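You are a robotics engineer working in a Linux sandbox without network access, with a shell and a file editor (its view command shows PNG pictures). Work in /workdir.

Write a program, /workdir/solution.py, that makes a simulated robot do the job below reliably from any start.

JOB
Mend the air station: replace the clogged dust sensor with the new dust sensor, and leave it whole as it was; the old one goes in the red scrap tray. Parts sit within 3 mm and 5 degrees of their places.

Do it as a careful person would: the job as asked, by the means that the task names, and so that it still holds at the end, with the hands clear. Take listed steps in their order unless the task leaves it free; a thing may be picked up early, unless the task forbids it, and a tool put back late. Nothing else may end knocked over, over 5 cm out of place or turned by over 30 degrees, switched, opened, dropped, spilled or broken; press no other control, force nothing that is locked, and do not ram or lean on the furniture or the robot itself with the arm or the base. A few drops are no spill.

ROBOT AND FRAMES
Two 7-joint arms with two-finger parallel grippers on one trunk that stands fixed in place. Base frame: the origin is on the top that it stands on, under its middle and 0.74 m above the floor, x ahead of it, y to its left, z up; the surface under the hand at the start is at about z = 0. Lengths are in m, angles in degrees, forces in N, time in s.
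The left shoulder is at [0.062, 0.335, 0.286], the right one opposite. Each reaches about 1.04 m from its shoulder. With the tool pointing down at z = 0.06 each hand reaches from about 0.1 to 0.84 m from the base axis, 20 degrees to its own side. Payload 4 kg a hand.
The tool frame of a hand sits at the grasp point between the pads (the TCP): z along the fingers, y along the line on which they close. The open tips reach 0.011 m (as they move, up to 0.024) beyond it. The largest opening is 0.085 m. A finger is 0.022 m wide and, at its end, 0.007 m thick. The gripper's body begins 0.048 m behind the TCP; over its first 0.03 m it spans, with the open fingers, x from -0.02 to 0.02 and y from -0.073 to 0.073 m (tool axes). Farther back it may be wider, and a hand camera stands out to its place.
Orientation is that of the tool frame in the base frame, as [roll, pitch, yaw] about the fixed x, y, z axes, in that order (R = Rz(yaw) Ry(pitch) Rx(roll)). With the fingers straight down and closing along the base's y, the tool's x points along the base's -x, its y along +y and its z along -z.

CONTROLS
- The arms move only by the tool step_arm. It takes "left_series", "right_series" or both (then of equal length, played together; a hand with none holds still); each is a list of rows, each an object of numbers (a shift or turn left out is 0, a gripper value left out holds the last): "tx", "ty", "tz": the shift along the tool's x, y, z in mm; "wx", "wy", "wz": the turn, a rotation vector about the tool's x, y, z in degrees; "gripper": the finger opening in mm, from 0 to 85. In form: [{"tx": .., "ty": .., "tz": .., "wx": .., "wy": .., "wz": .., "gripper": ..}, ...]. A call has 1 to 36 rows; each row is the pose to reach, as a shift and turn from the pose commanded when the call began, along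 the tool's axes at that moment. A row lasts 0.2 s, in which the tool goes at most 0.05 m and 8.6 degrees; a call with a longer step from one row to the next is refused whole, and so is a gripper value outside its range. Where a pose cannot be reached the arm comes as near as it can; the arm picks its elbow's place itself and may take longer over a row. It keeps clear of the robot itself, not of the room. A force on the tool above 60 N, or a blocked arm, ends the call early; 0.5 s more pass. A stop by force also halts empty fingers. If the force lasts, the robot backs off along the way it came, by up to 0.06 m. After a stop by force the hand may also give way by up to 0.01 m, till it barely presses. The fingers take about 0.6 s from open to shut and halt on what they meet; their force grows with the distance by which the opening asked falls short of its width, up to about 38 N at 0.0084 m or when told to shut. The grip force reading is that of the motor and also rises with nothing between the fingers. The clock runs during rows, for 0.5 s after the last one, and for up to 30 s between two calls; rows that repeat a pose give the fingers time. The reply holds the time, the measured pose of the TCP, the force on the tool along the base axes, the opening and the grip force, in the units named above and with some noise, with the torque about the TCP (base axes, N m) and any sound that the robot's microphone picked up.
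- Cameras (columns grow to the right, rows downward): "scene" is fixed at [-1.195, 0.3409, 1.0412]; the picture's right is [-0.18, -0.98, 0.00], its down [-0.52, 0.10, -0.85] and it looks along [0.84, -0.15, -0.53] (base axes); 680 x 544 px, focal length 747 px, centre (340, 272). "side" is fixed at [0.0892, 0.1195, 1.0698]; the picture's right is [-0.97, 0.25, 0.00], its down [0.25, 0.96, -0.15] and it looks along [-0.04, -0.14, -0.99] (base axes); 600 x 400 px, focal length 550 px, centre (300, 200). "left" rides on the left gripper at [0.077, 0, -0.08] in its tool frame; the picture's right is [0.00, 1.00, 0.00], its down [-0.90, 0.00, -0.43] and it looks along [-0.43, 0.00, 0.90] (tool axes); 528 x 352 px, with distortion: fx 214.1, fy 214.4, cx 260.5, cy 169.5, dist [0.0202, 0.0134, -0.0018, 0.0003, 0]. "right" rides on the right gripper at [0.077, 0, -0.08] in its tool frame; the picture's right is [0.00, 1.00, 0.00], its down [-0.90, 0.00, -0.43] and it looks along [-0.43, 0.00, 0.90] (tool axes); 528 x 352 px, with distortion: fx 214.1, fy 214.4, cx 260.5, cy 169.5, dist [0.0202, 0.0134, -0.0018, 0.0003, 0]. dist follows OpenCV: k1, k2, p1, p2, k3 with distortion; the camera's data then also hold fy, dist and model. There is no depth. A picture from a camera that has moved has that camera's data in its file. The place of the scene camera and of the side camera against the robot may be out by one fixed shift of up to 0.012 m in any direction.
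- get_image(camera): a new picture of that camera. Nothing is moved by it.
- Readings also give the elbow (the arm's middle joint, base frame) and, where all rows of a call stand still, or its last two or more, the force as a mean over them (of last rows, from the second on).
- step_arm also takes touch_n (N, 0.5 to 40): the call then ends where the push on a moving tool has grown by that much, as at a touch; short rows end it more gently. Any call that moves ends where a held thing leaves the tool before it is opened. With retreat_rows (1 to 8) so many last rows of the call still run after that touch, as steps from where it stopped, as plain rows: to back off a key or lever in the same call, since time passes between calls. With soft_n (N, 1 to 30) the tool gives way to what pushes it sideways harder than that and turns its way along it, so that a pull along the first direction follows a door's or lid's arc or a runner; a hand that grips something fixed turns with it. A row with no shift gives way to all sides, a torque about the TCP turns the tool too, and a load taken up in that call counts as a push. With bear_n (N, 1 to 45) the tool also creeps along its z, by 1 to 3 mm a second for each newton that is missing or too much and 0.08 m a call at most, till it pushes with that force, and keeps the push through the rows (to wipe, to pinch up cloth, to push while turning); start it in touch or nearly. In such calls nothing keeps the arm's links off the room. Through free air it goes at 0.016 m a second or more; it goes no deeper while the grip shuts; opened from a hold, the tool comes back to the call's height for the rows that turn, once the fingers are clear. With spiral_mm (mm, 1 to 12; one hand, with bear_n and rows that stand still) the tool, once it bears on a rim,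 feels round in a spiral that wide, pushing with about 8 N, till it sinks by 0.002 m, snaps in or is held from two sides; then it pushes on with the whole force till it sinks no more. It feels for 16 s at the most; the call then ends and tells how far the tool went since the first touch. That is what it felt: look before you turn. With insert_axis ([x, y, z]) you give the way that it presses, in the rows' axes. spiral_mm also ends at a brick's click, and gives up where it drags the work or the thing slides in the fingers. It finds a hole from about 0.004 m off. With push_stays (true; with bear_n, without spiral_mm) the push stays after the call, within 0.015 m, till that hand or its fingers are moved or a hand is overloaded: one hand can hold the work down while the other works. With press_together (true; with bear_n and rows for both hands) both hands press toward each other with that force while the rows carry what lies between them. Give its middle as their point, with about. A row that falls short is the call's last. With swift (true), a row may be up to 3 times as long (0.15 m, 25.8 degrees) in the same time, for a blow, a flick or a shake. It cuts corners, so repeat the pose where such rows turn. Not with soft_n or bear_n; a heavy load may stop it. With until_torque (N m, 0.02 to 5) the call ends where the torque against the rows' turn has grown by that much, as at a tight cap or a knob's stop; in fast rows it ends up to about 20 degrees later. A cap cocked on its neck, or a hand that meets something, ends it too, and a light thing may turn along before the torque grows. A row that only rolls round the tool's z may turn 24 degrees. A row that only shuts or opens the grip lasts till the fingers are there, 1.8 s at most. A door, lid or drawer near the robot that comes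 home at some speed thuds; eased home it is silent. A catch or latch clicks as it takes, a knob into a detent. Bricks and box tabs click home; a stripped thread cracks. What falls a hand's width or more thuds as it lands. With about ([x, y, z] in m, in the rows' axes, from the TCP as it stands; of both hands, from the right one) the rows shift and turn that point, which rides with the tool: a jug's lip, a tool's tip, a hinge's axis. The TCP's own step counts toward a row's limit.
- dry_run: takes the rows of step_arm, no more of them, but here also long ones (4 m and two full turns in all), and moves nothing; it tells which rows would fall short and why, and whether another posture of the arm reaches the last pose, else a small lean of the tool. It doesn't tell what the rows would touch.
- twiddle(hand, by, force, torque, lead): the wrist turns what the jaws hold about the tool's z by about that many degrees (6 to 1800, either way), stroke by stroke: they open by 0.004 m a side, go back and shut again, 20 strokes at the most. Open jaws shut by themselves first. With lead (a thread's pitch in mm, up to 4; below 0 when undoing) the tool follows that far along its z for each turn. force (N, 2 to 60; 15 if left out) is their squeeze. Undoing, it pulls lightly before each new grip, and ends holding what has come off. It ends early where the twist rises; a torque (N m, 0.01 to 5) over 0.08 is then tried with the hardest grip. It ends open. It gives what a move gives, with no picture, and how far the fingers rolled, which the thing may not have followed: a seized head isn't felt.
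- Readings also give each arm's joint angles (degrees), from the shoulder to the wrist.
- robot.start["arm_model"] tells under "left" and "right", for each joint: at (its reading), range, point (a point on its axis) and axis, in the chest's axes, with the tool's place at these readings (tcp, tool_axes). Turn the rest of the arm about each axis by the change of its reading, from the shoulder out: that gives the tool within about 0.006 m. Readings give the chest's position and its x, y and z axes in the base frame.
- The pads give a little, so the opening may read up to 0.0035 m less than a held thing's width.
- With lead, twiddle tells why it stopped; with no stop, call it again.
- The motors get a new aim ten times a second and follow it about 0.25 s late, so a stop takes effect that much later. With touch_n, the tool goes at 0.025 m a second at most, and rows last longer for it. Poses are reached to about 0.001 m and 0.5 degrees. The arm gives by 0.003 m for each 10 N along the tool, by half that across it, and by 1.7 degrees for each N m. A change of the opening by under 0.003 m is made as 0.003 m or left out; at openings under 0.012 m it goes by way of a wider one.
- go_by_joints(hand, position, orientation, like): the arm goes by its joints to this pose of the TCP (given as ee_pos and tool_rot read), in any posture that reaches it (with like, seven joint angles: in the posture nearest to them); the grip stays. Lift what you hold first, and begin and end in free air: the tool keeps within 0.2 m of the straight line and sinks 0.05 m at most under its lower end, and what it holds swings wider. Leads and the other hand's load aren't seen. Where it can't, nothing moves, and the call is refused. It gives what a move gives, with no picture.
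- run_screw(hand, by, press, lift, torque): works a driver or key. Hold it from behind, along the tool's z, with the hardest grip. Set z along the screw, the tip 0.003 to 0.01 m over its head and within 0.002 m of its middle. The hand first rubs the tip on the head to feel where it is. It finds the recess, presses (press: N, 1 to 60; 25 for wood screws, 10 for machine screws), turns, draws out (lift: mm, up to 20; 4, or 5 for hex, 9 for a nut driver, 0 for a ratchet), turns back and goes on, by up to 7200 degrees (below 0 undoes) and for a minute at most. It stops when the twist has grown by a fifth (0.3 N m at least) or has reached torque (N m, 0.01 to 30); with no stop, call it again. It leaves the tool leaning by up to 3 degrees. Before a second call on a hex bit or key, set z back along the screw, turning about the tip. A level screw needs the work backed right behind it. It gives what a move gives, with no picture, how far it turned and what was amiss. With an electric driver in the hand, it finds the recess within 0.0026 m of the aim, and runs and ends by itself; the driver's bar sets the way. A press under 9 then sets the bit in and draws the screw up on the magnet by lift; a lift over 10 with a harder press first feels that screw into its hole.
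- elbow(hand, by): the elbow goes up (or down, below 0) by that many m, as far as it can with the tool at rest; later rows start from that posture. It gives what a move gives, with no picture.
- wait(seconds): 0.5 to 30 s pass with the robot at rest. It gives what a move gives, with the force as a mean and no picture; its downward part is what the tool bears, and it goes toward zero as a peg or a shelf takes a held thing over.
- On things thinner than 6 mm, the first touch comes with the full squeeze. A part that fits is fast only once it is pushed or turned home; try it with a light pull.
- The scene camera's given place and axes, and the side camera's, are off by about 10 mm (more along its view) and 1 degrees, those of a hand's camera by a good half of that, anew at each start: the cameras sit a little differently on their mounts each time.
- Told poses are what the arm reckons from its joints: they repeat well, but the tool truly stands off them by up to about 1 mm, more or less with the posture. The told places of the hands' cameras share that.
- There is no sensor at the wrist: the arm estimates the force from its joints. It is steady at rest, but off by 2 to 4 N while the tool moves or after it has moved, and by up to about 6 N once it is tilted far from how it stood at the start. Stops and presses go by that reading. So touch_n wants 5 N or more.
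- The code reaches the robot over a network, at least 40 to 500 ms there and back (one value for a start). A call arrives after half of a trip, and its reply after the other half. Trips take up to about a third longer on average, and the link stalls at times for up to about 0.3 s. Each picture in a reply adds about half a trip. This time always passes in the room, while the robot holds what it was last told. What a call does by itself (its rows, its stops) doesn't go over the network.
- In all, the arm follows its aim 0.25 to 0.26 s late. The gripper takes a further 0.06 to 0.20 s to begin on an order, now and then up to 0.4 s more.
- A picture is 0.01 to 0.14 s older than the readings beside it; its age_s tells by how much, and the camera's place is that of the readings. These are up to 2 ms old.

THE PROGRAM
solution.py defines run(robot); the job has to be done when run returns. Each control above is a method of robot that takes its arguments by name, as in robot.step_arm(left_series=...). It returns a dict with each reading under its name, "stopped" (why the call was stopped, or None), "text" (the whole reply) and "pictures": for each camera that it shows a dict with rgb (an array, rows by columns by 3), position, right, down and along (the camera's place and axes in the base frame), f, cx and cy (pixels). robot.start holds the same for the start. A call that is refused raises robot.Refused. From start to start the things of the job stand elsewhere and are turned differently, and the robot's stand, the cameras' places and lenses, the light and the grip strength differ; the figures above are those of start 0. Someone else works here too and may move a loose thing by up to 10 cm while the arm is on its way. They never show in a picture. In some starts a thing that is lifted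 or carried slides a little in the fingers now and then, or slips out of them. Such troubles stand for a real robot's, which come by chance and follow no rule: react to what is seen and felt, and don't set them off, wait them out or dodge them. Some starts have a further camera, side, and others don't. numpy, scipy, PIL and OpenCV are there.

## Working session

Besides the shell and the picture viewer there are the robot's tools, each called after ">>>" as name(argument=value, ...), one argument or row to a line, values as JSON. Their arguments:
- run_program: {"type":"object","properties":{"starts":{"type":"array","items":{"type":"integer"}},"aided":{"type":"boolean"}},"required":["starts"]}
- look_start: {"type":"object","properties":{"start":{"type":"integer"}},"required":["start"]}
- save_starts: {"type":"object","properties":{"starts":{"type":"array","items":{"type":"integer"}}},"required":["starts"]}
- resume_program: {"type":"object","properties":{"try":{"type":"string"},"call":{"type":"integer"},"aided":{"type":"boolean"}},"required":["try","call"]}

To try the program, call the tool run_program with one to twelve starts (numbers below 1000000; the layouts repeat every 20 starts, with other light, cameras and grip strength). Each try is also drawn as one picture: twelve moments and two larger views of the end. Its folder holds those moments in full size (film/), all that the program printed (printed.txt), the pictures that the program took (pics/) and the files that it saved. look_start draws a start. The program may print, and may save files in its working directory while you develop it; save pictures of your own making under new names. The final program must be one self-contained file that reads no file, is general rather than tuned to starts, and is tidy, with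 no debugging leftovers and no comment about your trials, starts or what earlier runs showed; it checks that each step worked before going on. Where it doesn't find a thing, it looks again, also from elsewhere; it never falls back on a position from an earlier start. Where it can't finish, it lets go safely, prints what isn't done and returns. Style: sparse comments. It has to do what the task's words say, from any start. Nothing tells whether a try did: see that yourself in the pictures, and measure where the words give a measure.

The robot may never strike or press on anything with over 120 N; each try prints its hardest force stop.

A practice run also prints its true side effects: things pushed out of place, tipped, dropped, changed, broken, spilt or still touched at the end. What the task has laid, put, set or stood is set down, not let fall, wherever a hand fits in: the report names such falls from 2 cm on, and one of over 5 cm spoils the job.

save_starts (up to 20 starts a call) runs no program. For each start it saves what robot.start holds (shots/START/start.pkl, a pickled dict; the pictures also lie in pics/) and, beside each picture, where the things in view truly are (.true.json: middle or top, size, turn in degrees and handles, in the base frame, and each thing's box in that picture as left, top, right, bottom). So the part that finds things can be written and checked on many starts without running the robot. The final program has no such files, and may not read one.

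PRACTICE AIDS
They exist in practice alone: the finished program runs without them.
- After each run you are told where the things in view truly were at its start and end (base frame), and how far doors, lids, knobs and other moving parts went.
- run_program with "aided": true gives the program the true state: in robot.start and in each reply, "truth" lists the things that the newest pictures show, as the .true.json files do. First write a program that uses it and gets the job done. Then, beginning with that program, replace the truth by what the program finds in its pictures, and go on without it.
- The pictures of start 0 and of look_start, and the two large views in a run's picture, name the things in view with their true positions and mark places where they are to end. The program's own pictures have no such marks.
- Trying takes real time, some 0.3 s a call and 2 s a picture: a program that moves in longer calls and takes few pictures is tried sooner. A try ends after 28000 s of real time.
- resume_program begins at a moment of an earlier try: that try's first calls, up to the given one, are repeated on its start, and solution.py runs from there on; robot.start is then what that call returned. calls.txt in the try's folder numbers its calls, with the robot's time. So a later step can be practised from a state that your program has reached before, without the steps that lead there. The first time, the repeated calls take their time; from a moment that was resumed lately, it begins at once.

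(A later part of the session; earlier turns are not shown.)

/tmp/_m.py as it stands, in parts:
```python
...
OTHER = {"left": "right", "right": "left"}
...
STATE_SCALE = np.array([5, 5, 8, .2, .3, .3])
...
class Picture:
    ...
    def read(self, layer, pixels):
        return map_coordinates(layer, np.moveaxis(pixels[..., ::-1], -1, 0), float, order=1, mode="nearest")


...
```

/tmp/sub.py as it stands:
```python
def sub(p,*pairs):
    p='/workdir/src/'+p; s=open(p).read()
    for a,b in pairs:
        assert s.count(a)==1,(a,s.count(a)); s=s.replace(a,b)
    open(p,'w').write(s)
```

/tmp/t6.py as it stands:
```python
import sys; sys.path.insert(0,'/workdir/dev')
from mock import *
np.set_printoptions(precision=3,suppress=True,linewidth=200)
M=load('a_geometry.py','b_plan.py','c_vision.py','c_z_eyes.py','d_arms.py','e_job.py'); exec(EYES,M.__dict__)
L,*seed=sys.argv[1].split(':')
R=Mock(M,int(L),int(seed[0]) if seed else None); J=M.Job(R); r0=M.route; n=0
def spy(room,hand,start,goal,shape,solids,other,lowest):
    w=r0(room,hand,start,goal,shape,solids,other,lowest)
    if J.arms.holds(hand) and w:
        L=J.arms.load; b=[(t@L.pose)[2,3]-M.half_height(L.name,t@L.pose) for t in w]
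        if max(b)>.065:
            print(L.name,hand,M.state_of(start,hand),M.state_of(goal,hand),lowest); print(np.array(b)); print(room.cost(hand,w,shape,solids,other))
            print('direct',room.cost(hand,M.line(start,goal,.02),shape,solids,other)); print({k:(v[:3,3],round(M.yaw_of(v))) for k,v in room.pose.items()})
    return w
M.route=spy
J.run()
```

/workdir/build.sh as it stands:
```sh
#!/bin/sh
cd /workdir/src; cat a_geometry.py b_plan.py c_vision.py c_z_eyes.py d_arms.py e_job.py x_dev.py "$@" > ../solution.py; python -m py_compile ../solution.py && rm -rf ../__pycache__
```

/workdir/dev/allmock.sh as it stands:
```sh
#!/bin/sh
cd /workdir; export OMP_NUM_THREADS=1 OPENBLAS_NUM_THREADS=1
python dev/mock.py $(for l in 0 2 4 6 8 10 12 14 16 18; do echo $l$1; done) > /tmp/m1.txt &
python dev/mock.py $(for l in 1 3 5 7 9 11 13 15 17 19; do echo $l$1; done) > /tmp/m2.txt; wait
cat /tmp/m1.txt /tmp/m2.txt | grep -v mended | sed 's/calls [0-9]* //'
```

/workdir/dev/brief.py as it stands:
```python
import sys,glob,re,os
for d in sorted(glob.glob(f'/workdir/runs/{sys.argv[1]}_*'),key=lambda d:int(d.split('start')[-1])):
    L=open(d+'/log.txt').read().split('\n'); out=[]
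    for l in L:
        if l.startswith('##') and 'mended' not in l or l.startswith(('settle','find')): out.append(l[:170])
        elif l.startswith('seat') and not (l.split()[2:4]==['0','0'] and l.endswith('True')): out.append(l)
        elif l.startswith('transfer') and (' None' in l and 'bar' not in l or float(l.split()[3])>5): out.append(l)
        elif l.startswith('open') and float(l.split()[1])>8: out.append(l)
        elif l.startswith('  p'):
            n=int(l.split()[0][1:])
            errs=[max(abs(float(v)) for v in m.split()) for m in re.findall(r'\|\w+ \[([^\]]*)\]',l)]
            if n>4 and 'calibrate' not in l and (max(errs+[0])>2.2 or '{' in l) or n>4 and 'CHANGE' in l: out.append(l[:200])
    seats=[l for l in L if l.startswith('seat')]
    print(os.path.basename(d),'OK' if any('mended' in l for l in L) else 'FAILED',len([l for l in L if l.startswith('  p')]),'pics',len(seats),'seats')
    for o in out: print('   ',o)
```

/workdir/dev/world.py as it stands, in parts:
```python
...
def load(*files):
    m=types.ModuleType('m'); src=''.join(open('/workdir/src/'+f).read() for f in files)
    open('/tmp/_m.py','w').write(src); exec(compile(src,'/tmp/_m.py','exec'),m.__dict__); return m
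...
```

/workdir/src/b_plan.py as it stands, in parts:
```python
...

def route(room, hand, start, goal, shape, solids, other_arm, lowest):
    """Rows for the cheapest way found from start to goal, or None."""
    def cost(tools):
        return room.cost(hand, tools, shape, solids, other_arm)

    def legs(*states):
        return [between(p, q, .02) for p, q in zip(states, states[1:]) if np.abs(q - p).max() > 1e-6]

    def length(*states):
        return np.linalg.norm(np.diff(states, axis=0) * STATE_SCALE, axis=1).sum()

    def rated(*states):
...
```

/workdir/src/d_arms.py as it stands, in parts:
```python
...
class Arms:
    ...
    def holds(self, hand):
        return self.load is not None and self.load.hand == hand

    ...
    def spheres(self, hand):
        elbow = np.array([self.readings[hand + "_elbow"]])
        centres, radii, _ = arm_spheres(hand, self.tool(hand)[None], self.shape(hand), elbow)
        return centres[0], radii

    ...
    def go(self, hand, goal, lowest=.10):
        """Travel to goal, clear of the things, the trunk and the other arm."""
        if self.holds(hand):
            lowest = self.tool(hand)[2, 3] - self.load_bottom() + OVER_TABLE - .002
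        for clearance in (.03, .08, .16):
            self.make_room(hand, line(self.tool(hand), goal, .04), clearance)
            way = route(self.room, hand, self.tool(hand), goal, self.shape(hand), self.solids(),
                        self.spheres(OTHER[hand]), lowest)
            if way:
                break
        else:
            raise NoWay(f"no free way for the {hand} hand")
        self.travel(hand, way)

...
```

```bash
cd /workdir; cp -r src /tmp/src_ctx6_start; cat > /tmp/e1.py <<'E'
exec(open('/tmp/sub.py').read())
sub('b_plan.py',
('''def route(room, hand, start, goal, shape, solids, other_arm, lowest):
    """Rows for the cheapest way found from start to goal, or None."""''',
'''def route(room, hand, start, goal, shape, solids, other_arm, lowest, laden=False):
    """Rows for the cheapest way found from start to goal, or None; a load is kept low in case it slips."""'''),
('''        return np.linalg.norm(np.diff(states, axis=0) * STATE_SCALE, axis=1).sum()
''','''        return np.linalg.norm(np.diff(states, axis=0) * STATE_SCALE, axis=1).sum() + 60 * laden * np.max(states, 0)[2]
'''))
sub('d_arms.py',
('''                        self.spheres(OTHER[hand]), lowest)''','''                        self.spheres(OTHER[hand]), lowest, self.holds(hand))'''))
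E
python /tmp/e1.py; sed -i 's/def spy(room,hand,start,goal,shape,solids,other,lowest):/def spy(room,hand,start,goal,shape,solids,other,lowest,*k):/; s/w=r0(room,hand,start,goal,shape,solids,other,lowest)/w=r0(room,hand,start,goal,shape,solids,other,lowest,*k)/' /tmp/t6.py; python /tmp/t6.py 0 | tail; time dev/allmock.sh
```

```text
The air station is mended.
0 cpu 9 t 319 pics 50 env [0.033 0.091 0.093] top 0.061  [] 
2 cpu 14 t 293 pics 42 env [0.024 0.11  0.062] top 0.061  [] 
4 cpu 9 t 253 pics 42 env [0.053 0.143 0.157] top 0.061  [] 
6 cpu 9 t 251 pics 42 env [0.025 0.153 0.152] top 0.061  [] 
8 cpu 9 t 256 pics 42 env [0.036 0.128 0.191] top 0.061  [] 
10 cpu 12 t 277 pics 45 env [0.039 0.098 0.105] top 0.061  [] 
12 cpu 9 t 254 pics 42 env [0.021 0.133 0.13 ] top 0.063  [] 
14 cpu 13 t 246 pics 42 env [0.054 0.205 0.137] top 0.061  [] 
16 cpu 13 t 272 pics 42 env [0.004 0.121 0.107] top 0.061  [('left', 'feel<reach<transfer', [0.41, 0.05, 0.04])] 
18 cpu 15 t 328 pics 50 env [0.044 0.127 0.147] top 0.061  [] 
1 cpu 10 t 272 pics 42 env [0.024 0.131 0.1  ] top 0.061  [] 
3 cpu 13 t 265 pics 42 env [0.039 0.128 0.113] top 0.061  [] 
5 cpu 11 t 271 pics 42 env [0.05  0.085 0.013] top 0.061  [('right', 'overlook<survey', [0.52, -0.09, 0.25])] 
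7 cpu 12 t 289 pics 42 env [0.048 0.118 0.094] top 0.061  [] 
9 cpu 10 t 270 pics 42 env [0.014 0.097 0.05 ] top 0.061  [('right', 'feel<reach<transfer', [0.38, 0.06, 0.04])] 
11 cpu 10 t 241 pics 42 env [0.028 0.099 0.203] top 0.061  [] 
13 cpu 13 t 250 pics 42 env [0.016 0.113 0.151] top 0.061  [('left', 'reach<transfer', [0.36, 0.05, 0.11])] 
15 cpu 11 t 258 pics 42 env [0.032 0.131 0.14 ] top 0.063  [] 
17 cpu 10 t 286 pics 42 env [0.039 0.138 0.137] top 0.061  [] 
19 cpu 11 t 244 pics 42 env [0.024 0.146 0.124] top 0.061  [] 
real	1m53.308s
user	3m5.887s
sys	0m34.495s
```

```bash
cd /workdir; ./build.sh
```

```text
(no output)
```

>>> run_program(
  starts=[400,402,403,404,405,409,411,413,416,417,418],
  aided=true,
)

```text
start 400: the program ran to its end; ended at 482 s after 278 calls; force stops 0; side effects: none; picture: runs/027_start400/film.png
truly, at the start (base frame, m): air station base middle [0.125, 0.154, 0.024], turned -109.0 degrees; new dust sensor middle [0.074, -0.073, 0.011], turned 53.0 degrees; air station hood middle [0.125, 0.154, 0.032], turned -109.0 degrees; red scrap tray top [0.192, -0.022, 0.004], turned -148.0 degrees; orange power switch middle [0.47, 0.207, 0.089], slid to 0.0 (shut 0.0, open 0.016); red plug middle [0.413, 0.458, 0.006], turned 135.0 degrees; red plug middle [0.444, 0.427, 0.006], turned 135.0 degrees; green plug middle [0.341, 0.386, 0.006], turned -45.0 degrees; yellow plug middle [0.476, 0.394, 0.006], turned 135.0 degrees; green plug middle [0.372, 0.355, 0.006], turned -45.0 degrees; patch chart middle [0.674, 0.125, 0.187], turned -135.0 degrees; scrap tray middle [0.192, -0.022, 0.011], turned -148.0 degrees; blue plug middle [0.405, 0.323, 0.006], turned -45.0 degrees; blue patch lead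 middle [0.331, 0.218, 0.003]; yellow plug middle [0.507, 0.363, 0.006], turned 135.0 degrees; blue plug middle [0.436, 0.292, 0.006], turned -45.0 degrees
truly, at the end (base frame, m): air station base middle [0.125, 0.154, 0.024], turned -109.0 degrees; new dust sensor middle [0.126, 0.154, 0.026], turned 71.0 degrees; clamp bar middle [0.126, 0.154, 0.042], turned -109.0 degrees; air station hood middle [0.125, 0.154, 0.032], turned -109.0 degrees; clogged dust sensor middle [0.191, -0.022, 0.015], turned -88.0 degrees; red scrap tray top [0.192, -0.022, 0.004], turned -148.0 degrees; green plug middle [0.341, 0.386, 0.006], turned -45.0 degrees; green plug middle [0.372, 0.355, 0.006], turned -45.0 degrees; green patch lead middle [0.268, 0.282, 0.003]; blue plug middle [0.405, 0.323, 0.006], turned -45.0 degrees; blue patch lead middle [0.331, 0.218, 0.003]; blue plug middle [0.436, 0.292, 0.006], turned -45.0 degrees; orange power switch middle [0.47, 0.207, 0.089], slid to 0.0 (shut 0.0, open 0.016); red plug middle [0.413, 0.458, 0.006], turned 135.0 degrees; yellow plug middle [0.476, 0.394, 0.006], turned 135.0 degrees; scrap tray middle [0.192, -0.022, 0.011], turned -148.0 degrees
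truly, parts that move: orange power switch slides from 0 (shut) to 16 (open) mm: 0 at the start, 0 to 0 on the way, 0 at the end
The air station is mended.

start 402: the program ran to its end; ended at 363 s after 201 calls; force stops 0; side effects: none; picture: runs/027_start402/film.png
truly, at the start (base frame, m): air station base middle [0.255, 0.097, 0.024], turned -137.0 degrees; new dust sensor middle [0.156, -0.061, 0.011], turned -62.0 degrees; air station hood middle [0.255, 0.097, 0.032], turned -137.0 degrees; red scrap tray top [0.303, -0.037, 0.004], turned -135.0 degrees; orange power switch middle [0.576, 0.243, 0.089], slid to 0.0 (shut 0.0, open 0.016); scrap tray middle [0.303, -0.037, 0.011], turned -135.0 degrees; blue patch lead middle [0.437, 0.253, 0.003]; green patch lead middle [0.374, 0.317, 0.003]; blue plug middle [0.511, 0.358, 0.006], turned -45.0 degrees; blue plug middle [0.542, 0.327, 0.006], turned -45.0 degrees; green plug middle [0.478, 0.391, 0.006], turned -45.0 degrees; green plug middle [0.447, 0.422, 0.006], turned -45.0 degrees; patch chart middle [0.78, 0.161, 0.187], turned -135.0 degrees; yellow plug middle [0.582, 0.43, 0.006], turned 135.0 degrees; yellow plug middle [0.613, 0.398, 0.006], turned 135.0 degrees; red plug middle [0.55, 0.462, 0.006], turned 135.0 degrees
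truly, at the end (base frame, m): air station base middle [0.255, 0.097, 0.024], turned -137.0 degrees; new dust sensor middle [0.255, 0.097, 0.026], turned -137.0 degrees; air station hood middle [0.255, 0.097, 0.032], turned -137.0 degrees; clogged dust sensor middle [0.302, -0.037, 0.015], turned -75.0 degrees; red scrap tray top [0.303, -0.037, 0.004], turned -135.0 degrees; orange t-shirt middle [-0.238, -0.065, 0.026], its own corners (two of the hem, then the upper outer ends) [[-0.245, -0.047, 0.001], [-0.262, -0.112, 0.001], [-0.272, -0.153, 0.005], [-0.233, 0.033, 0.001]], the middle of its top edge [-0.319, -0.147, 0.001], 24% lying open; scrap tray middle [0.303, -0.037, 0.011], turned -135.0 degrees; blue patch lead middle [0.437, 0.253, 0.003]; green patch lead middle [0.374, 0.317, 0.003]; orange power switch middle [0.576, 0.243, 0.089], slid to 0.0 (shut 0.0, open 0.016); blue plug middle [0.511, 0.358, 0.006], turned -45.0 degrees; folded orange t-shirt middle [-0.431, -0.283, 0.031], turned -134.0 degrees; blue plug middle [0.542, 0.327, 0.006], turned -45.0 degrees; folded orange t-shirt middle [-0.421, -0.287, 0.01], turned -136.0 degrees; green plug middle [0.478, 0.391, 0.006], turned -45.0 degrees; green plug middle [0.447, 0.422, 0.006], turned -45.0 degrees
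truly, parts that move: orange power switch slides from 0 (shut) to 16 (open) mm: 0 at the start, 0 to 0 on the way, 0 at the end
The air station is mended.

start 403: the program ran to its end; ended at 368 s after 201 calls; force stops 0; side effects: none; picture: runs/027_start403/film.png
truly, at the start (base frame, m): air station base middle [0.254, -0.02, 0.024], turned -83.0 degrees; new dust sensor middle [0.16, -0.143, 0.011], turned -76.0 degrees; air station hood middle [0.254, -0.02, 0.032], turned -83.0 degrees; red scrap tray top [0.417, -0.066, 0.004], turned -9.0 degrees; orange power switch middle [0.436, 0.279, 0.089], slid to 0.0 (shut 0.0, open 0.016); blue patch lead middle [0.33, 0.188, 0.003]; patch chart middle [0.637, 0.365, 0.187], turned -90.0 degrees; scrap tray middle [0.417, -0.066, 0.011], turned -9.0 degrees; blue plug middle [0.352, 0.315, 0.006], turned 0.0 degrees; green patch lead middle [0.24, 0.188, 0.003]; blue plug middle [0.308, 0.315, 0.006], turned 0.0 degrees; green plug middle [0.262, 0.315, 0.006], turned 0.0 degrees; green plug middle [0.218, 0.315, 0.006], turned 0.0 degrees; yellow plug middle [0.352, 0.416, 0.006], turned -180.0 degrees
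truly, at the end (base frame, m): air station base middle [0.254, -0.02, 0.024], turned -83.0 degrees; new dust sensor middle [0.254, -0.02, 0.026], turned -83.0 degrees; air station hood middle [0.254, -0.02, 0.032], turned -83.0 degrees; red scrap tray top [0.417, -0.066, 0.004], turned -9.0 degrees; orange power switch middle [0.436, 0.279, 0.089], slid to 0.0 (shut 0.0, open 0.016); blue plug middle [0.308, 0.315, 0.006], turned 0.0 degrees; green plug middle [0.262, 0.315, 0.006], turned 0.0 degrees; blue plug middle [0.352, 0.315, 0.006], turned 0.0 degrees; blue patch lead middle [0.33, 0.188, 0.003]; scrap tray middle [0.417, -0.066, 0.011], turned -9.0 degrees; green plug middle [0.218, 0.315, 0.006], turned 0.0 degrees; green patch lead middle [0.24, 0.188, 0.003]; yellow plug middle [0.308, 0.416, 0.006], turned -180.0 degrees; red plug middle [0.262, 0.416, 0.006], turned -180.0 degrees; yellow plug middle [0.352, 0.416, 0.006], turned -180.0 degrees; red plug middle [0.218, 0.416, 0.006], turned -180.0 degrees
truly, parts that move: orange power switch slides from 0 (shut) to 16 (open) mm: 0 at the start, 0 to 0 on the way, 0 at the end
The air station is mended.

start 404: the program ran to its end; ended at 351 s after 192 calls; force stops 0; side effects: none; picture: runs/027_start404/film.png
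truly, at the start (base frame, m): air station base middle [0.206, -0.05, 0.024], turned -90.0 degrees; new dust sensor middle [0.47, -0.129, 0.011], turned 94.0 degrees; air station hood middle [0.206, -0.05, 0.032], turned -90.0 degrees; red scrap tray top [0.352, -0.006, 0.004], turned -11.0 degrees; orange power switch middle [0.436, 0.279, 0.089], slid to 0.0 (shut 0.0, open 0.016); blue patch lead middle [0.33, 0.188, 0.003]; scrap tray middle [0.352, -0.006, 0.011], turned -11.0 degrees; patch chart middle [0.637, 0.365, 0.187], turned -90.0 degrees; green patch lead middle [0.24, 0.188, 0.003]; blue plug middle [0.352, 0.315, 0.006], turned 0.0 degrees; blue plug middle [0.308, 0.315, 0.006], turned 0.0 degrees; green plug middle [0.262, 0.315, 0.006], turned 0.0 degrees; green plug middle [0.218, 0.315, 0.006], turned 0.0 degrees; yellow plug middle [0.352, 0.416, 0.006], turned -180.0 degrees; yellow plug middle [0.308, 0.416, 0.006], turned -180.0 degrees; red plug middle [0.262, 0.416, 0.006], turned -180.0 degrees
truly, at the end (base frame, m): air station base middle [0.207, -0.05, 0.024], turned -90.0 degrees; new dust sensor middle [0.207, -0.05, 0.026], turned 91.0 degrees; air station hood middle [0.207, -0.05, 0.032], turned -89.0 degrees; clogged dust sensor middle [0.352, -0.004, 0.015], turned -101.0 degrees; red scrap tray top [0.352, -0.006, 0.004], turned -11.0 degrees; scrap tray middle [0.352, -0.006, 0.011], turned -11.0 degrees; green patch lead middle [0.24, 0.188, 0.003]; blue patch lead middle [0.33, 0.188, 0.003]; green plug middle [0.262, 0.315, 0.006], turned 0.0 degrees; blue plug middle [0.308, 0.315, 0.006], turned 0.0 degrees; green plug middle [0.218, 0.315, 0.006], turned 0.0 degrees; blue plug middle [0.352, 0.315, 0.006],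 turned 0.0 degrees; red plug middle [0.262, 0.416, 0.006], turned -180.0 degrees; yellow plug middle [0.308, 0.416, 0.006], turned -180.0 degrees; red plug middle [0.218, 0.416, 0.006], turned -180.0 degrees; yellow plug middle [0.352, 0.416, 0.006], turned -180.0 degrees
truly, parts that move: orange power switch slides from 0 (shut) to 16 (open) mm: 0 at the start, 0 to 0 on the way, 0 at the end
Trouble: the hood left the fingers.
The air station is mended.

start 405: the program ran to its end; ended at 345 s after 206 calls; force stops 0; side effects: none; picture: runs/027_start405/film.png
truly, at the start (base frame, m): air station base middle [0.209, 0.119, 0.024], turned -163.0 degrees; new dust sensor middle [0.137, -0.061, 0.011], turned -73.0 degrees; air station hood middle [0.209, 0.119, 0.032], turned -163.0 degrees; red scrap tray top [0.303, -0.037, 0.004], turned -135.0 degrees; orange power switch middle [0.576, 0.242, 0.089], slid to 0.0 (shut 0.0, open 0.016); green patch lead middle [0.374, 0.317, 0.003]; green plug middle [0.478, 0.391, 0.006], turned -45.0 degrees; green plug middle [0.447, 0.422, 0.006], turned -45.0 degrees; blue plug middle [0.511, 0.358, 0.006], turned -45.0 degrees; blue patch lead middle [0.437, 0.253, 0.003]; blue plug middle [0.542, 0.327, 0.006], turned -45.0 degrees; red plug middle [0.55, 0.462, 0.006], turned 135.0 degrees; red plug middle [0.519, 0.493, 0.006], turned 135.0 degrees; yellow plug middle [0.582, 0.429, 0.006], turned 135.0 degrees; yellow plug middle [0.613, 0.398, 0.006], turned 135.0 degrees; scrap tray middle [0.303, -0.037, 0.011], turned -135.0 degrees
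truly, at the end (base frame, m): air station base middle [0.209, 0.12, 0.024], turned -163.0 degrees; new dust sensor middle [0.209, 0.12, 0.026], turned -163.0 degrees; air station hood middle [0.209, 0.12, 0.032], turned -163.0 degrees; clogged dust sensor middle [0.303, -0.037, 0.015], turned 165.0 degrees; red scrap tray top [0.303, -0.037, 0.004], turned -135.0 degrees; green patch lead middle [0.374, 0.317, 0.003]; blue patch lead middle [0.437, 0.253, 0.003]; green plug middle [0.447, 0.422, 0.006], turned -45.0 degrees; green plug middle [0.478, 0.391, 0.006], turned -45.0 degrees; blue plug middle [0.511, 0.358, 0.006], turned -45.0 degrees; orange power switch middle [0.576, 0.242, 0.089], slid to 0.0 (shut 0.0, open 0.016); blue plug middle [0.542, 0.327, 0.006], turned -45.0 degrees; scrap tray middle [0.303, -0.037, 0.011], turned -135.0 degrees; red plug middle [0.519, 0.493, 0.006], turned 135.0 degrees; red plug middle [0.55, 0.462, 0.006], turned 135.0 degrees; yellow plug middle [0.582, 0.429, 0.006], turned 135.0 degrees
truly, parts that move: orange power switch slides from 0 (shut) to 16 (open) mm: 0 at the start, 0 to 0 on the way, 0 at the end
The air station is mended.

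start 409: the program ran to its end; ended at 366 s after 223 calls; force stops 0; side effects: none; picture: runs/027_start409/film.png
truly, at the start (base frame, m): air station base middle [0.237, 0.192, 0.024], turned -161.0 degrees; new dust sensor middle [0.053, 0.126, 0.011], turned 100.0 degrees; air station hood middle [0.237, 0.192, 0.032], turned -161.0 degrees; red scrap tray top [0.2, 0.016, 0.004], turned 157.0 degrees; orange power switch middle [0.506, 0.313, 0.089], slid to 0.0 (shut 0.0, open 0.016); green plug middle [0.377, 0.492, 0.006], turned -45.0 degrees; green plug middle [0.408, 0.461, 0.006], turned -45.0 degrees; blue plug middle [0.44, 0.429, 0.006], turned -45.0 degrees; red plug middle [0.448, 0.564, 0.006], turned 135.0 degrees; red plug middle [0.479, 0.533, 0.006], turned 135.0 degrees; blue plug middle [0.471, 0.398, 0.006], turned -45.0 degrees; green patch lead middle [0.303, 0.388, 0.003]; yellow plug middle [0.512, 0.5, 0.006], turned 135.0 degrees; scrap tray middle [0.2, 0.016, 0.011], turned 157.0 degrees; yellow plug middle [0.543, 0.469, 0.006], turned 135.0 degrees; blue patch lead middle [0.366, 0.324, 0.003]
truly, at the end (base frame, m): air station base middle [0.237, 0.192, 0.024], turned -161.0 degrees; new dust sensor middle [0.237, 0.192, 0.026], turned 19.0 degrees; air station hood middle [0.237, 0.192, 0.032], turned -161.0 degrees; clogged dust sensor middle [0.2, 0.017, 0.015], turned -143.0 degrees; red scrap tray top [0.2, 0.016, 0.004], turned 157.0 degrees; scrap tray middle [0.2, 0.016, 0.011], turned 157.0 degrees; orange power switch middle [0.506, 0.313, 0.089], slid to 0.0 (shut 0.0, open 0.016); green patch lead middle [0.303, 0.388, 0.003]; green plug middle [0.408, 0.461, 0.006], turned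 -45.0 degrees; blue patch lead middle [0.366, 0.324, 0.003]; green plug middle [0.377, 0.492, 0.006], turned -45.0 degrees; blue plug middle [0.44, 0.429, 0.006], turned -45.0 degrees; blue plug middle [0.471, 0.398, 0.006], turned -45.0 degrees; red plug middle [0.479, 0.533, 0.006], turned 135.0 degrees; red plug middle [0.448, 0.564, 0.006], turned 135.0 degrees; yellow plug middle [0.512, 0.5, 0.006], turned 135.0 degrees
truly, parts that move: orange power switch slides from 0 (shut) to 16 (open) mm: 0 at the start, 0 to 0 on the way, 0 at the end
The air station is mended.

start 411: the program ran to its end; ended at 324 s after 191 calls; force stops 0; side effects: none; picture: runs/027_start411/film.png
truly, at the start (base frame, m): air station base middle [0.238, -0.12, 0.024], turned -68.0 degrees; new dust sensor middle [0.273, 0.059, 0.011], turned 122.0 degrees; air station hood middle [0.238, -0.12, 0.032], turned -68.0 degrees; red scrap tray top [0.386, -0.203, 0.004], turned 3.0 degrees; scrap tray middle [0.386, -0.203, 0.011], turned 3.0 degrees; blue patch lead middle [0.33, 0.188, 0.003]; orange power switch middle [0.436, 0.279, 0.089], slid to 0.0 (shut 0.0, open 0.016); green patch lead middle [0.24, 0.188, 0.003]; blue plug middle [0.352, 0.315, 0.006], turned 0.0 degrees; blue plug middle [0.308, 0.315, 0.006], turned 0.0 degrees; green plug middle [0.262, 0.315, 0.006], turned 0.0 degrees; green plug middle [0.218, 0.315, 0.006], turned 0.0 degrees
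truly, at the end (base frame, m): air station base middle [0.239, -0.119, 0.024], turned -68.0 degrees; new dust sensor middle [0.238, -0.119, 0.026], turned 112.0 degrees; air station hood middle [0.239, -0.119, 0.032], turned -68.0 degrees; clogged dust sensor middle [0.387, -0.203, 0.015], turned -87.0 degrees; red scrap tray top [0.386, -0.203, 0.004], turned 3.0 degrees; scrap tray middle [0.386, -0.203, 0.011], turned 3.0 degrees; green patch lead middle [0.24, 0.188, 0.003]; green plug middle [0.218, 0.315, 0.006], turned 0.0 degrees; blue patch lead middle [0.33, 0.188, 0.003]; green plug middle [0.262, 0.315, 0.006], turned 0.0 degrees; blue plug middle [0.308, 0.315, 0.006], turned 0.0 degrees; orange t-shirt middle [0.078, -0.514, 0.026], its own corners (two of the hem, then the upper outer ends) [[0.06, -0.506, 0.001], [0.094, -0.565, 0.001], [0.116, -0.601, 0.005], [0.012, -0.441, 0.001]], the middle of its top edge [0.079, -0.629, 0.001], 24% lying open; red plug middle [0.218, 0.416, 0.006], turned -180.0 degrees; blue plug middle [0.352, 0.315, 0.006], turned 0.0 degrees
truly, parts that move: orange power switch slides from 0 (shut) to 16 (open) mm: 0 at the start, 0 to 0 on the way, 0 at the end
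The air station is mended.

start 413: the program ran to its end; ended at 332 s after 204 calls; force stops 0; side effects: none; picture: runs/027_start413/film.png
truly, at the start (base frame, m): air station base middle [0.376, 0.01, 0.024], turned -71.0 degrees; new dust sensor middle [0.177, -0.161, 0.011], turned -159.0 degrees; air station hood middle [0.376, 0.01, 0.032], turned -71.0 degrees; red scrap tray top [0.39, -0.17, 0.004], turned 48.0 degrees; orange power switch middle [0.436, 0.279, 0.089], slid to 0.0 (shut 0.0, open 0.016); blue patch lead middle [0.33, 0.188, 0.003]; scrap tray middle [0.39, -0.17, 0.011], turned 48.0 degrees; green patch lead middle [0.24, 0.188, 0.003]; patch chart middle [0.637, 0.365, 0.187], turned -90.0 degrees; blue plug middle [0.352, 0.315, 0.006], turned 0.0 degrees; blue plug middle [0.308, 0.315, 0.006], turned 0.0 degrees; yellow plug middle [0.352, 0.416, 0.006], turned -180.0 degrees; yellow plug middle [0.308, 0.416, 0.006], turned -180.0 degrees
truly, at the end (base frame, m): air station base middle [0.376, 0.01, 0.024], turned -71.0 degrees; new dust sensor middle [0.377, 0.009, 0.026], turned -71.0 degrees; air station hood middle [0.376, 0.01, 0.032], turned -70.0 degrees; clogged dust sensor middle [0.391, -0.17, 0.015], turned -72.0 degrees; red scrap tray top [0.39, -0.17, 0.004], turned 48.0 degrees; blue patch lead middle [0.33, 0.188, 0.003]; scrap tray middle [0.39, -0.17, 0.011], turned 48.0 degrees; green patch lead middle [0.24, 0.188, 0.003]; blue plug middle [0.352, 0.315, 0.006], turned 0.0 degrees; orange t-shirt middle [0.078, -0.514, 0.026], its own corners (two of the hem, then the upper outer ends) [[0.06, -0.506, 0.001], [0.094, -0.565, 0.001], [0.116, -0.601, 0.005], [0.012, -0.441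, 0.001]], the middle of its top edge [0.079, -0.629, 0.001], 24% lying open; blue plug middle [0.308, 0.315, 0.006], turned 0.0 degrees; green plug middle [0.262, 0.315, 0.006], turned 0.0 degrees; green plug middle [0.218, 0.315, 0.006], turned 0.0 degrees; patch chart middle [0.637, 0.365, 0.187], turned -90.0 degrees; yellow plug middle [0.352, 0.416, 0.006], turned -180.0 degrees; yellow plug middle [0.308, 0.416, 0.006], turned -180.0 degrees
truly, parts that move: orange power switch slides from 0 (shut) to 16 (open) mm: 0 at the start, 0 to 0 on the way, 0 at the end
The air station is mended.

start 416: the program ran to its end; ended at 331 s after 197 calls; force stops 0; side effects: none; picture: runs/027_start416/film.png
truly, at the start (base frame, m): air station base middle [0.277, -0.009, 0.024], turned -97.0 degrees; new dust sensor middle [0.407, 0.05, 0.011], turned -42.0 degrees; air station hood middle [0.277, -0.009, 0.032], turned -97.0 degrees; red scrap tray top [0.427, -0.162, 0.004], turned -42.0 degrees; orange power switch middle [0.436, 0.279, 0.089], slid to 0.0 (shut 0.0, open 0.016); blue patch lead middle [0.33, 0.188, 0.003]; scrap tray middle [0.427, -0.162, 0.011], turned -42.0 degrees; blue plug middle [0.352, 0.315, 0.006], turned 0.0 degrees; patch chart middle [0.637, 0.365, 0.187], turned -90.0 degrees; blue plug middle [0.308, 0.315, 0.006], turned 0.0 degrees; green patch lead middle [0.24, 0.188, 0.003]; green plug middle [0.262, 0.315, 0.006], turned 0.0 degrees; green plug middle [0.218, 0.315, 0.006], turned 0.0 degrees; yellow plug middle [0.352, 0.416, 0.006], turned -180.0 degrees; yellow plug middle [0.308, 0.416, 0.006], turned -180.0 degrees; red plug middle [0.262, 0.416, 0.006], turned -180.0 degrees
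truly, at the end (base frame, m): air station base middle [0.277, -0.009, 0.024], turned -97.0 degrees; new dust sensor middle [0.277, -0.01, 0.026], turned -97.0 degrees; air station hood middle [0.277, -0.009, 0.032], turned -97.0 degrees; clogged dust sensor middle [0.427, -0.162, 0.015], turned -102.0 degrees; red scrap tray top [0.427, -0.162, 0.004], turned -42.0 degrees; blue patch lead middle [0.33, 0.188, 0.003]; green patch lead middle [0.24, 0.188, 0.003]; scrap tray middle [0.427, -0.162, 0.011], turned -42.0 degrees; orange power switch middle [0.436, 0.279, 0.089], slid to 0.0 (shut 0.0, open 0.016); blue plug middle [0.308, 0.315, 0.006], turned 0.0 degrees; green plug middle [0.262, 0.315, 0.006], turned 0.0 degrees; blue plug middle [0.352, 0.315, 0.006], turned 0.0 degrees; green plug middle [0.218, 0.315, 0.006], turned 0.0 degrees; orange t-shirt middle [0.078, -0.514, 0.026], its own corners (two of the hem, then the upper outer ends) [[0.06, -0.506, 0.001], [0.094, -0.565, 0.001], [0.116, -0.601, 0.005], [0.012, -0.441, 0.001]], the middle of its top edge [0.079, -0.629, 0.001], 24% lying open; yellow plug middle [0.308, 0.416, 0.006], turned -180.0 degrees; red plug middle [0.262, 0.416, 0.006], turned -180.0 degrees
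truly, parts that move: orange power switch slides from 0 (shut) to 16 (open) mm: 0 at the start, 0 to 0 on the way, 0 at the end
The air station is mended.

start 417: the program ran to its end; ended at 339 s after 210 calls; force stops 0; side effects: none; picture: runs/027_start417/film.png
truly, at the start (base frame, m): air station base middle [0.185, 0.116, 0.024], turned -111.0 degrees; new dust sensor middle [0.143, -0.057, 0.011], turned -155.0 degrees; air station hood middle [0.185, 0.116, 0.032], turned -111.0 degrees; red scrap tray top [0.308, 0.03, 0.004], turned 3.0 degrees; red plug middle [0.483, 0.458, 0.006], turned 135.0 degrees; red plug middle [0.515, 0.427, 0.006], turned 135.0 degrees; scrap tray middle [0.308, 0.03, 0.011], turned 3.0 degrees; yellow plug middle [0.547, 0.394, 0.006], turned 135.0 degrees; green plug middle [0.412, 0.386, 0.006], turned -45.0 degrees; green plug middle [0.443, 0.355, 0.006], turned -45.0 degrees; orange power switch middle [0.541, 0.207, 0.089], slid to 0.0 (shut 0.0, open 0.016); blue plug middle [0.476, 0.323, 0.006], turned -45.0 degrees; yellow plug middle [0.578, 0.363, 0.006], turned 135.0 degrees; blue plug middle [0.507, 0.292, 0.006], turned -45.0 degrees; blue patch lead middle [0.402, 0.218, 0.003]; green patch lead middle [0.338, 0.281, 0.003]
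truly, at the end (base frame, m): air station base middle [0.186, 0.116, 0.024], turned -111.0 degrees; new dust sensor middle [0.186, 0.116, 0.026], turned -111.0 degrees; air station hood middle [0.186, 0.116, 0.032], turned -111.0 degrees; clogged dust sensor middle [0.308, 0.029, 0.015], turned -117.0 degrees; red scrap tray top [0.308, 0.03, 0.004], turned 3.0 degrees; scrap tray middle [0.308, 0.03, 0.011], turned 3.0 degrees; green patch lead middle [0.338, 0.281, 0.003]; orange t-shirt middle [-0.273, -0.1, 0.026], its own corners (two of the hem, then the upper outer ends) [[-0.28, -0.082, 0.001], [-0.297, -0.148, 0.001], [-0.308, -0.189, 0.005], [-0.268, -0.002, 0.001]], the middle of its top edge [-0.354, -0.182, 0.001], 24% lying open; blue patch lead middle [0.402, 0.218, 0.003]; orange power switch middle [0.541, 0.207, 0.089], slid to 0.0 (shut 0.0, open 0.016); green plug middle [0.443, 0.355, 0.006], turned -45.0 degrees; green plug middle [0.412, 0.386, 0.006], turned -45.0 degrees; blue plug middle [0.476, 0.323, 0.006], turned -45.0 degrees; blue plug middle [0.507, 0.292, 0.006], turned -45.0 degrees; red plug middle [0.515, 0.427, 0.006], turned 135.0 degrees
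truly, parts that move: orange power switch slides from 0 (shut) to 16 (open) mm: 0 at the start, 0 to 0 on the way, 0 at the end
The air station is mended.

start 418: the program ran to its end; ended at 473 s after 247 calls; force stops 0; side effects: none; picture: runs/027_start418/film.png
truly, at the start (base frame, m): air station base middle [0.333, 0.069, 0.024], turned -164.0 degrees; new dust sensor middle [0.082, 0.068, 0.011], turned 143.0 degrees; air station hood middle [0.333, 0.069, 0.032], turned -164.0 degrees; red scrap tray top [0.221, -0.057, 0.004], turned 156.0 degrees; orange power switch middle [0.576, 0.243, 0.089], slid to 0.0 (shut 0.0, open 0.016); blue patch lead middle [0.437, 0.253, 0.003]; blue plug middle [0.542, 0.327, 0.006], turned -45.0 degrees; blue plug middle [0.511, 0.358, 0.006], turned -45.0 degrees; green patch lead middle [0.374, 0.317, 0.003]; green plug middle [0.478, 0.391, 0.006], turned -45.0 degrees; green plug middle [0.447, 0.422, 0.006], turned -45.0 degrees; yellow plug middle [0.613, 0.398, 0.006], turned 135.0 degrees; yellow plug middle [0.582, 0.43, 0.006], turned 135.0 degrees; red plug middle [0.55, 0.462, 0.006], turned 135.0 degrees; patch chart middle [0.78, 0.161, 0.187], turned -135.0 degrees; red plug middle [0.519, 0.493, 0.006], turned 135.0 degrees
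truly, at the end (base frame, m): air station base middle [0.333, 0.069, 0.024], turned -164.0 degrees; new dust sensor middle [0.333, 0.069, 0.026], turned 16.0 degrees; air station hood middle [0.333, 0.069, 0.032], turned -164.0 degrees; clogged dust sensor middle [0.221, -0.056, 0.015], turned -144.0 degrees; red scrap tray top [0.221, -0.057, 0.004], turned 156.0 degrees; orange t-shirt middle [-0.238, -0.065, 0.026], its own corners (two of the hem, then the upper outer ends) [[-0.245, -0.047, 0.001], [-0.262, -0.112, 0.001], [-0.272, -0.153, 0.005], [-0.233, 0.033, 0.001]], the middle of its top edge [-0.319, -0.147, 0.001], 24% lying open; blue patch lead middle [0.437, 0.253, 0.003]; scrap tray middle [0.221, -0.057, 0.011], turned 156.0 degrees; green patch lead middle [0.374, 0.317, 0.003]; blue plug middle [0.511, 0.358, 0.006], turned -45.0 degrees; green plug middle [0.478, 0.391, 0.006], turned -45.0 degrees; green plug middle [0.447, 0.422, 0.006], turned -45.0 degrees; folded orange t-shirt middle [-0.431, -0.283, 0.031], turned -134.0 degrees; folded orange t-shirt middle [-0.421, -0.287, 0.01], turned -136.0 degrees; yellow plug middle [0.582, 0.43, 0.006], turned 135.0 degrees; patch chart middle [0.78, 0.161, 0.187], turned -135.0 degrees
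truly, parts that move: orange power switch slides from 0 (shut) to 16 (open) mm: 0 at the start, 0 to 0 on the way, 0 at the end
The air station is mended.
```

```bash
cd /workdir; python dev/brief.py 027 2>&1 | cut -c1-220 | head -120
```

```text
027_start400 OK 51 pics 3 seats
    transfer new None 100.0 ('left', 0.044, 8)
      p31 c171 r reach | new s0.96 v1.00 c0.89 x0 |new [-0.2 -0.3  0. ] 0.3 t0 u0.5 CHANGE  
027_start402 OK 41 pics 3 seats
027_start403 OK 42 pics 3 seats
027_start404 OK 40 pics 3 seats
    ## Trouble: the hood left the fingers.
    find hood [(0.98, 71, 1.0, 1.0), (0.98, 71, 1.0, 1.0), (0.98, 71, 1.0, 1.0), (0.95, 28, 1.0, 1.0)]
    settle hood None [ 0.3399 -0.2149  0.0198] 0 0 -0.0002
      p10 c62 r recover<run | hood s0.98 v1.00 c1.00 x0 |hood [-0.1  0.2  0. ] 0.2 t0 u0.7 CHANGE  
027_start405 OK 41 pics 3 seats
027_start409 OK 46 pics 4 seats
      p37 c184 r look_at_load<seat<put | bar s0.86 v0.91 c0.91 x2 |bar [2.4 0.8 0.8] -0.1 t0 u0.5  
027_start411 OK 42 pics 3 seats
    find new []
027_start413 OK 41 pics 3 seats
027_start416 OK 41 pics 3 seats
027_start417 OK 43 pics 3 seats
      p23 c136 l reach | new s0.99 v1.00 c1.00 x1 |new [ 0.3 -0.6  0. ] -0.0 t0 u0.5 CHANGE  
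027_start418 OK 49 pics 3 seats
    transfer new None 100.0 ('right', 0.044, 8)
```

```bash
cd /workdir; cut -c1-230 runs/027_start404/log.txt | tail -45; grep -n -i "left the\|thud\|heard" runs/027_start404/trace.txt | cut -c1-420
```

```text
  p13 c75 r hover | bar s0.85 v1.00 c0.83 x1 |bar [-0.4  0.5  0.5] 0.1 t1 u0.6  
  p14 c77 r hover | bar s0.85 v1.00 c0.84 x1 |bar [0.1 0.4 1.2] 0.1 t1 u0.6  
set down bar 0.0014
  p15 c82 r confirm<let_go | bar s1.00 v1.00 c0.93 x0 |bar [ 0.5 -0.   0. ] -0.2 t0 u0.6  
transfer old tray 0.1 ('right', 0.034, 0)
  p16 c86 r reach | base s1.00 v0.75 c0.88 x0 |old [-0.5 -0.8  0. ] 0.3 t0 u0.6  
  p17 c88 r reach | base s0.96 v0.81 c0.84 x1 |old [-0.4 -0.6  0. ] 0.3 t0 u0.6  
  p18 c95 r hover | old s0.64 v1.00 c1.00 x2; tray s1.00 v0.86 c0.76 x1 |tray [-0.4 -0.2  0. ] -0.2 t0 |old [-0.1 -1.2 -2. ] -0.0 t0 u0.6  
  p19 c97 r hover | old s0.53 v1.00 c0.94 x2 |old [-0.2 -0.2 -1. ] -0.3 t2 u0.6  
set down old 0.0028
  p20 c102 r confirm<let_go | tray s0.74 v0.86 c0.75 x0 |old [-0.9 -1.4  0. ] -0.2 t0 u0.6  
confirm old 0.67 1.0 1.0 [ 0.3  0.1 -2.   0.5 -0.9 -0.1]
transfer new base 0.0 ('right', 0.034, 0)
  p21 c106 r reach | new s1.00 v1.00 c1.00 x1 |new [-0.3  0.2  0. ] -0.3 t0 u0.6  
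  p22 c108 r reach | new s1.00 v1.00 c0.94 x0 |new [-0.4  0.   0. ] -0.3 t0 u0.6  
  p23 c116 r hover | new s0.87 v1.00 c0.87 x2; base s0.99 v0.71 c0.76 x0 |base [-0.5 -0.8 -0. ] 0.4 t0 |new [-0.1 -0.5 -0.3] 0.1 t0 u0.6  
  p24 c118 r hover | new s0.87 v1.00 c0.92 x2; base s0.94 v0.55 c0.88 x1 |base [-0.4 -0.7 -0. ] 0.4 t0 |new [ 0.2 -1.1 -0.4] 0.0 t0 u0.6  
  p25 c122 r look_at_load<seat<put | new s0.90 v0.88 c0.63 x0 |new [-0.  -0.9 -0.2] -0.5 t0 u0.6  
seat new 0 0 [ 0.2  0.3 -0.2] [-0.1 -0.   0.1] -0.0 2.3 True
  p26 c125 r confirm<let_go | base s0.96 v0.78 c0.87 x0 |new [-0.3 -0.7  0. ] 0.3 t0 u0.6  
confirm new 1.0 0.88 0.88 [ 0.1  0.4 -0.6 -0.3  0.1  0.1]
transfer bar base 0.7 ('right', 0.016, 0)
  p27 c128 r reach | bar s1.00 v1.00 c0.95 x0 |bar [ 0.4 -0.2  0. ] -0.2 t0 u0.6  
  p28 c130 r reach | bar s1.00 v1.00 c0.93 x1 |bar [ 0.2 -0.1  0. ] -0.2 t0 u0.5  
  p29 c137 r hover | bar s0.93 v1.00 c0.83 x0; base s1.00 v0.64 c0.85 x0 |base [-0.5 -0.6 -0. ] 0.3 t0 |bar [-0.5 -0.5  0.2] -0.0 t0 u0.5  
  p30 c139 r hover | bar s0.91 v1.00 c0.80 x2; base s1.00 v0.52 c0.85 x2 |base [-0.3 -0.6 -0. ] 0.4 t0 |bar [-0.  -1.  -0.3] 0.5 t0 u0.5  
  p31 c143 r look_at_load<seat<put | bar s0.89 v0.79 c0.88 x0 |bar [ 0.3 -0.6 -0.8] 0.5 t0 u0.5  
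seat bar 0 0 [-0.1 -0.4 -0.8] [-0.2 -0.5  0.2] -0.4 2.6 True
  p32 c146 r confirm<let_go | base s0.97 v0.71 c0.88 x0 |bar [ 0.8 -0.6 -0. ] 0.3 t0 u0.5  
confirm bar 0.95 0.79 0.99 [-0.6 -0.3 -0.1  0.2 -0.1  0.1]
transfer hood base 0.0 ('right', 0.057, 0)
  p33 c150 r reach | hood s0.96 v1.00 c0.96 x1 |hood [ 0.  -0.4  0. ] 0.2 t0 u0.5  
  p34 c152 r reach | hood s0.97 v1.00 c1.00 x1 |hood [ 0.  -0.1  0. ] 0.2 t0 u0.5  
  p35 c159 r hover | hood s0.89 v1.00 c0.83 x1; base s1.00 v0.35 c0.87 x0 |base [-0.2 -0.3 -0. ] 0.4 t0 |hood [0.3 0.3 0.3] -0.4 t1 u0.5  
  p36 c161 r hover | hood s0.88 v1.00 c0.83 x0; base s1.00 v0.23 c1.00 x3 |base [-0.3 -0.5 -0. ] 0.4 t0 |hood [-0.   0.6 -0.3] -0.5 t0 u0.5  
  p37 c165 r look_at_load<seat<put | hood s0.92 v1.00 c0.83 x0 |hood [ 0.  -0.1  0.1] -0.5 t0 u0.5  
seat hood 0 0 [-0.4  0.3  1.1] [-0.   0.1  0.2] 1.3 1.9 True
push 21.9 snap
  p38 c172 r confirm<let_go | hood s1.00 v1.00 c1.00 x0 |hood [-0.3 -0.1  0. ] -0.5 t0 u0.5  
   elbow right True 0.004
  p39 c183 r confirm<inspect | tray s1.00 v1.00 c0.82 x3 |old [-1.3 -0.1  0. ] -0.2 t0 u0.5  
confirm old 1.0 1.0 1.0 [-0.4  0.5 -0.5  0.2 -0.6  0.1]
   elbow right True 0.009
  p40 c192 r confirm<inspect | hood s1.00 v1.00 c1.00 x2 |hood [-0.   0.2  0. ] -0.4 t0 u0.5  
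## The air station is mended.
47:47 97.8 shift_up<pull<open_station<advance right 4 [0.2066, -0.05, 0.051] [-179.8, 0.1, 90.1] F [-2.2, 1.1, -0.2] op 0.0573 44.4 oF [-1.0, 7.2, 19.0] ['heard: pop']
59:59 119.8 travel<go<hover<put right 4 [0.3397, -0.1799, 0.0792] [179.8, 0.5, 90.2] F [-2.2, 0.6, -0.2] op 0.0 32.0 oF [0.0, 0.3, -0.6] ['stopped in row 4 (right hand): the held thing left the tool; the commanded pose is now the measured one']
168:168 309.1 shift_up<push_home<seat<put right 4 [0.2066, -0.05, 0.0478] [180.0, 0.0, 90.6] F [-0.2, -2.3, 21.9] op 0.0567 44.9 oF [0.0, 0.5, -0.7] ['heard: snap']
```

```bash
cd /workdir; cat dev/sheet.py; python - <<'E'
import pickle,numpy as np,cv2,glob
ims=[]
for run,n in (('404',21),('404',22),('404',16),('404',17),('404',26),('404',32)):
    d=pickle.load(open(f'runs/027_start{run}/p{n:02d}.pkl','rb'))
    im=np.asarray(d['pic']['rgb'])[40:280,140:380]
    ims.append(cv2.resize(im,None,fx=2.2,fy=2.2,interpolation=cv2.INTER_CUBIC))
cv2.imwrite('/tmp/m.png',np.vstack([np.hstack(ims[:3]),np.hstack(ims[3:])])[...,::-1])
E
```

```text
import pickle,glob,cv2,numpy as np,sys
r=sys.argv[1]; sc=float(sys.argv[2]) if len(sys.argv)>2 else .6; cols=int(1900/528/sc)
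fs=sorted(glob.glob(f'runs/{r}/p*.pkl'))
if len(sys.argv)>3: fs=[f for f in fs if int(f.split('/p')[-1][:-4]) in map(int,sys.argv[3:])]
ims=[]
for f in fs:
    d=pickle.load(open(f,'rb'))
    im=d['pic']['rgb'][...,::-1].copy()
    cv2.putText(im,f"{f[-7:-4]} {d['hand']} {d['tag']} {d['load'] and d['load'][1]}",(3,20),0,0.7,(0,0,255),2)
    ims.append(cv2.resize(im,None,fx=sc,fy=sc,interpolation=cv2.INTER_AREA if sc<1 else cv2.INTER_CUBIC))
while len(ims)%cols: ims.append(ims[0]*0)
cv2.imwrite('/tmp/m.png',np.vstack([np.hstack(ims[i:i+cols]) for i in range(0,len(ims),cols)]))
```

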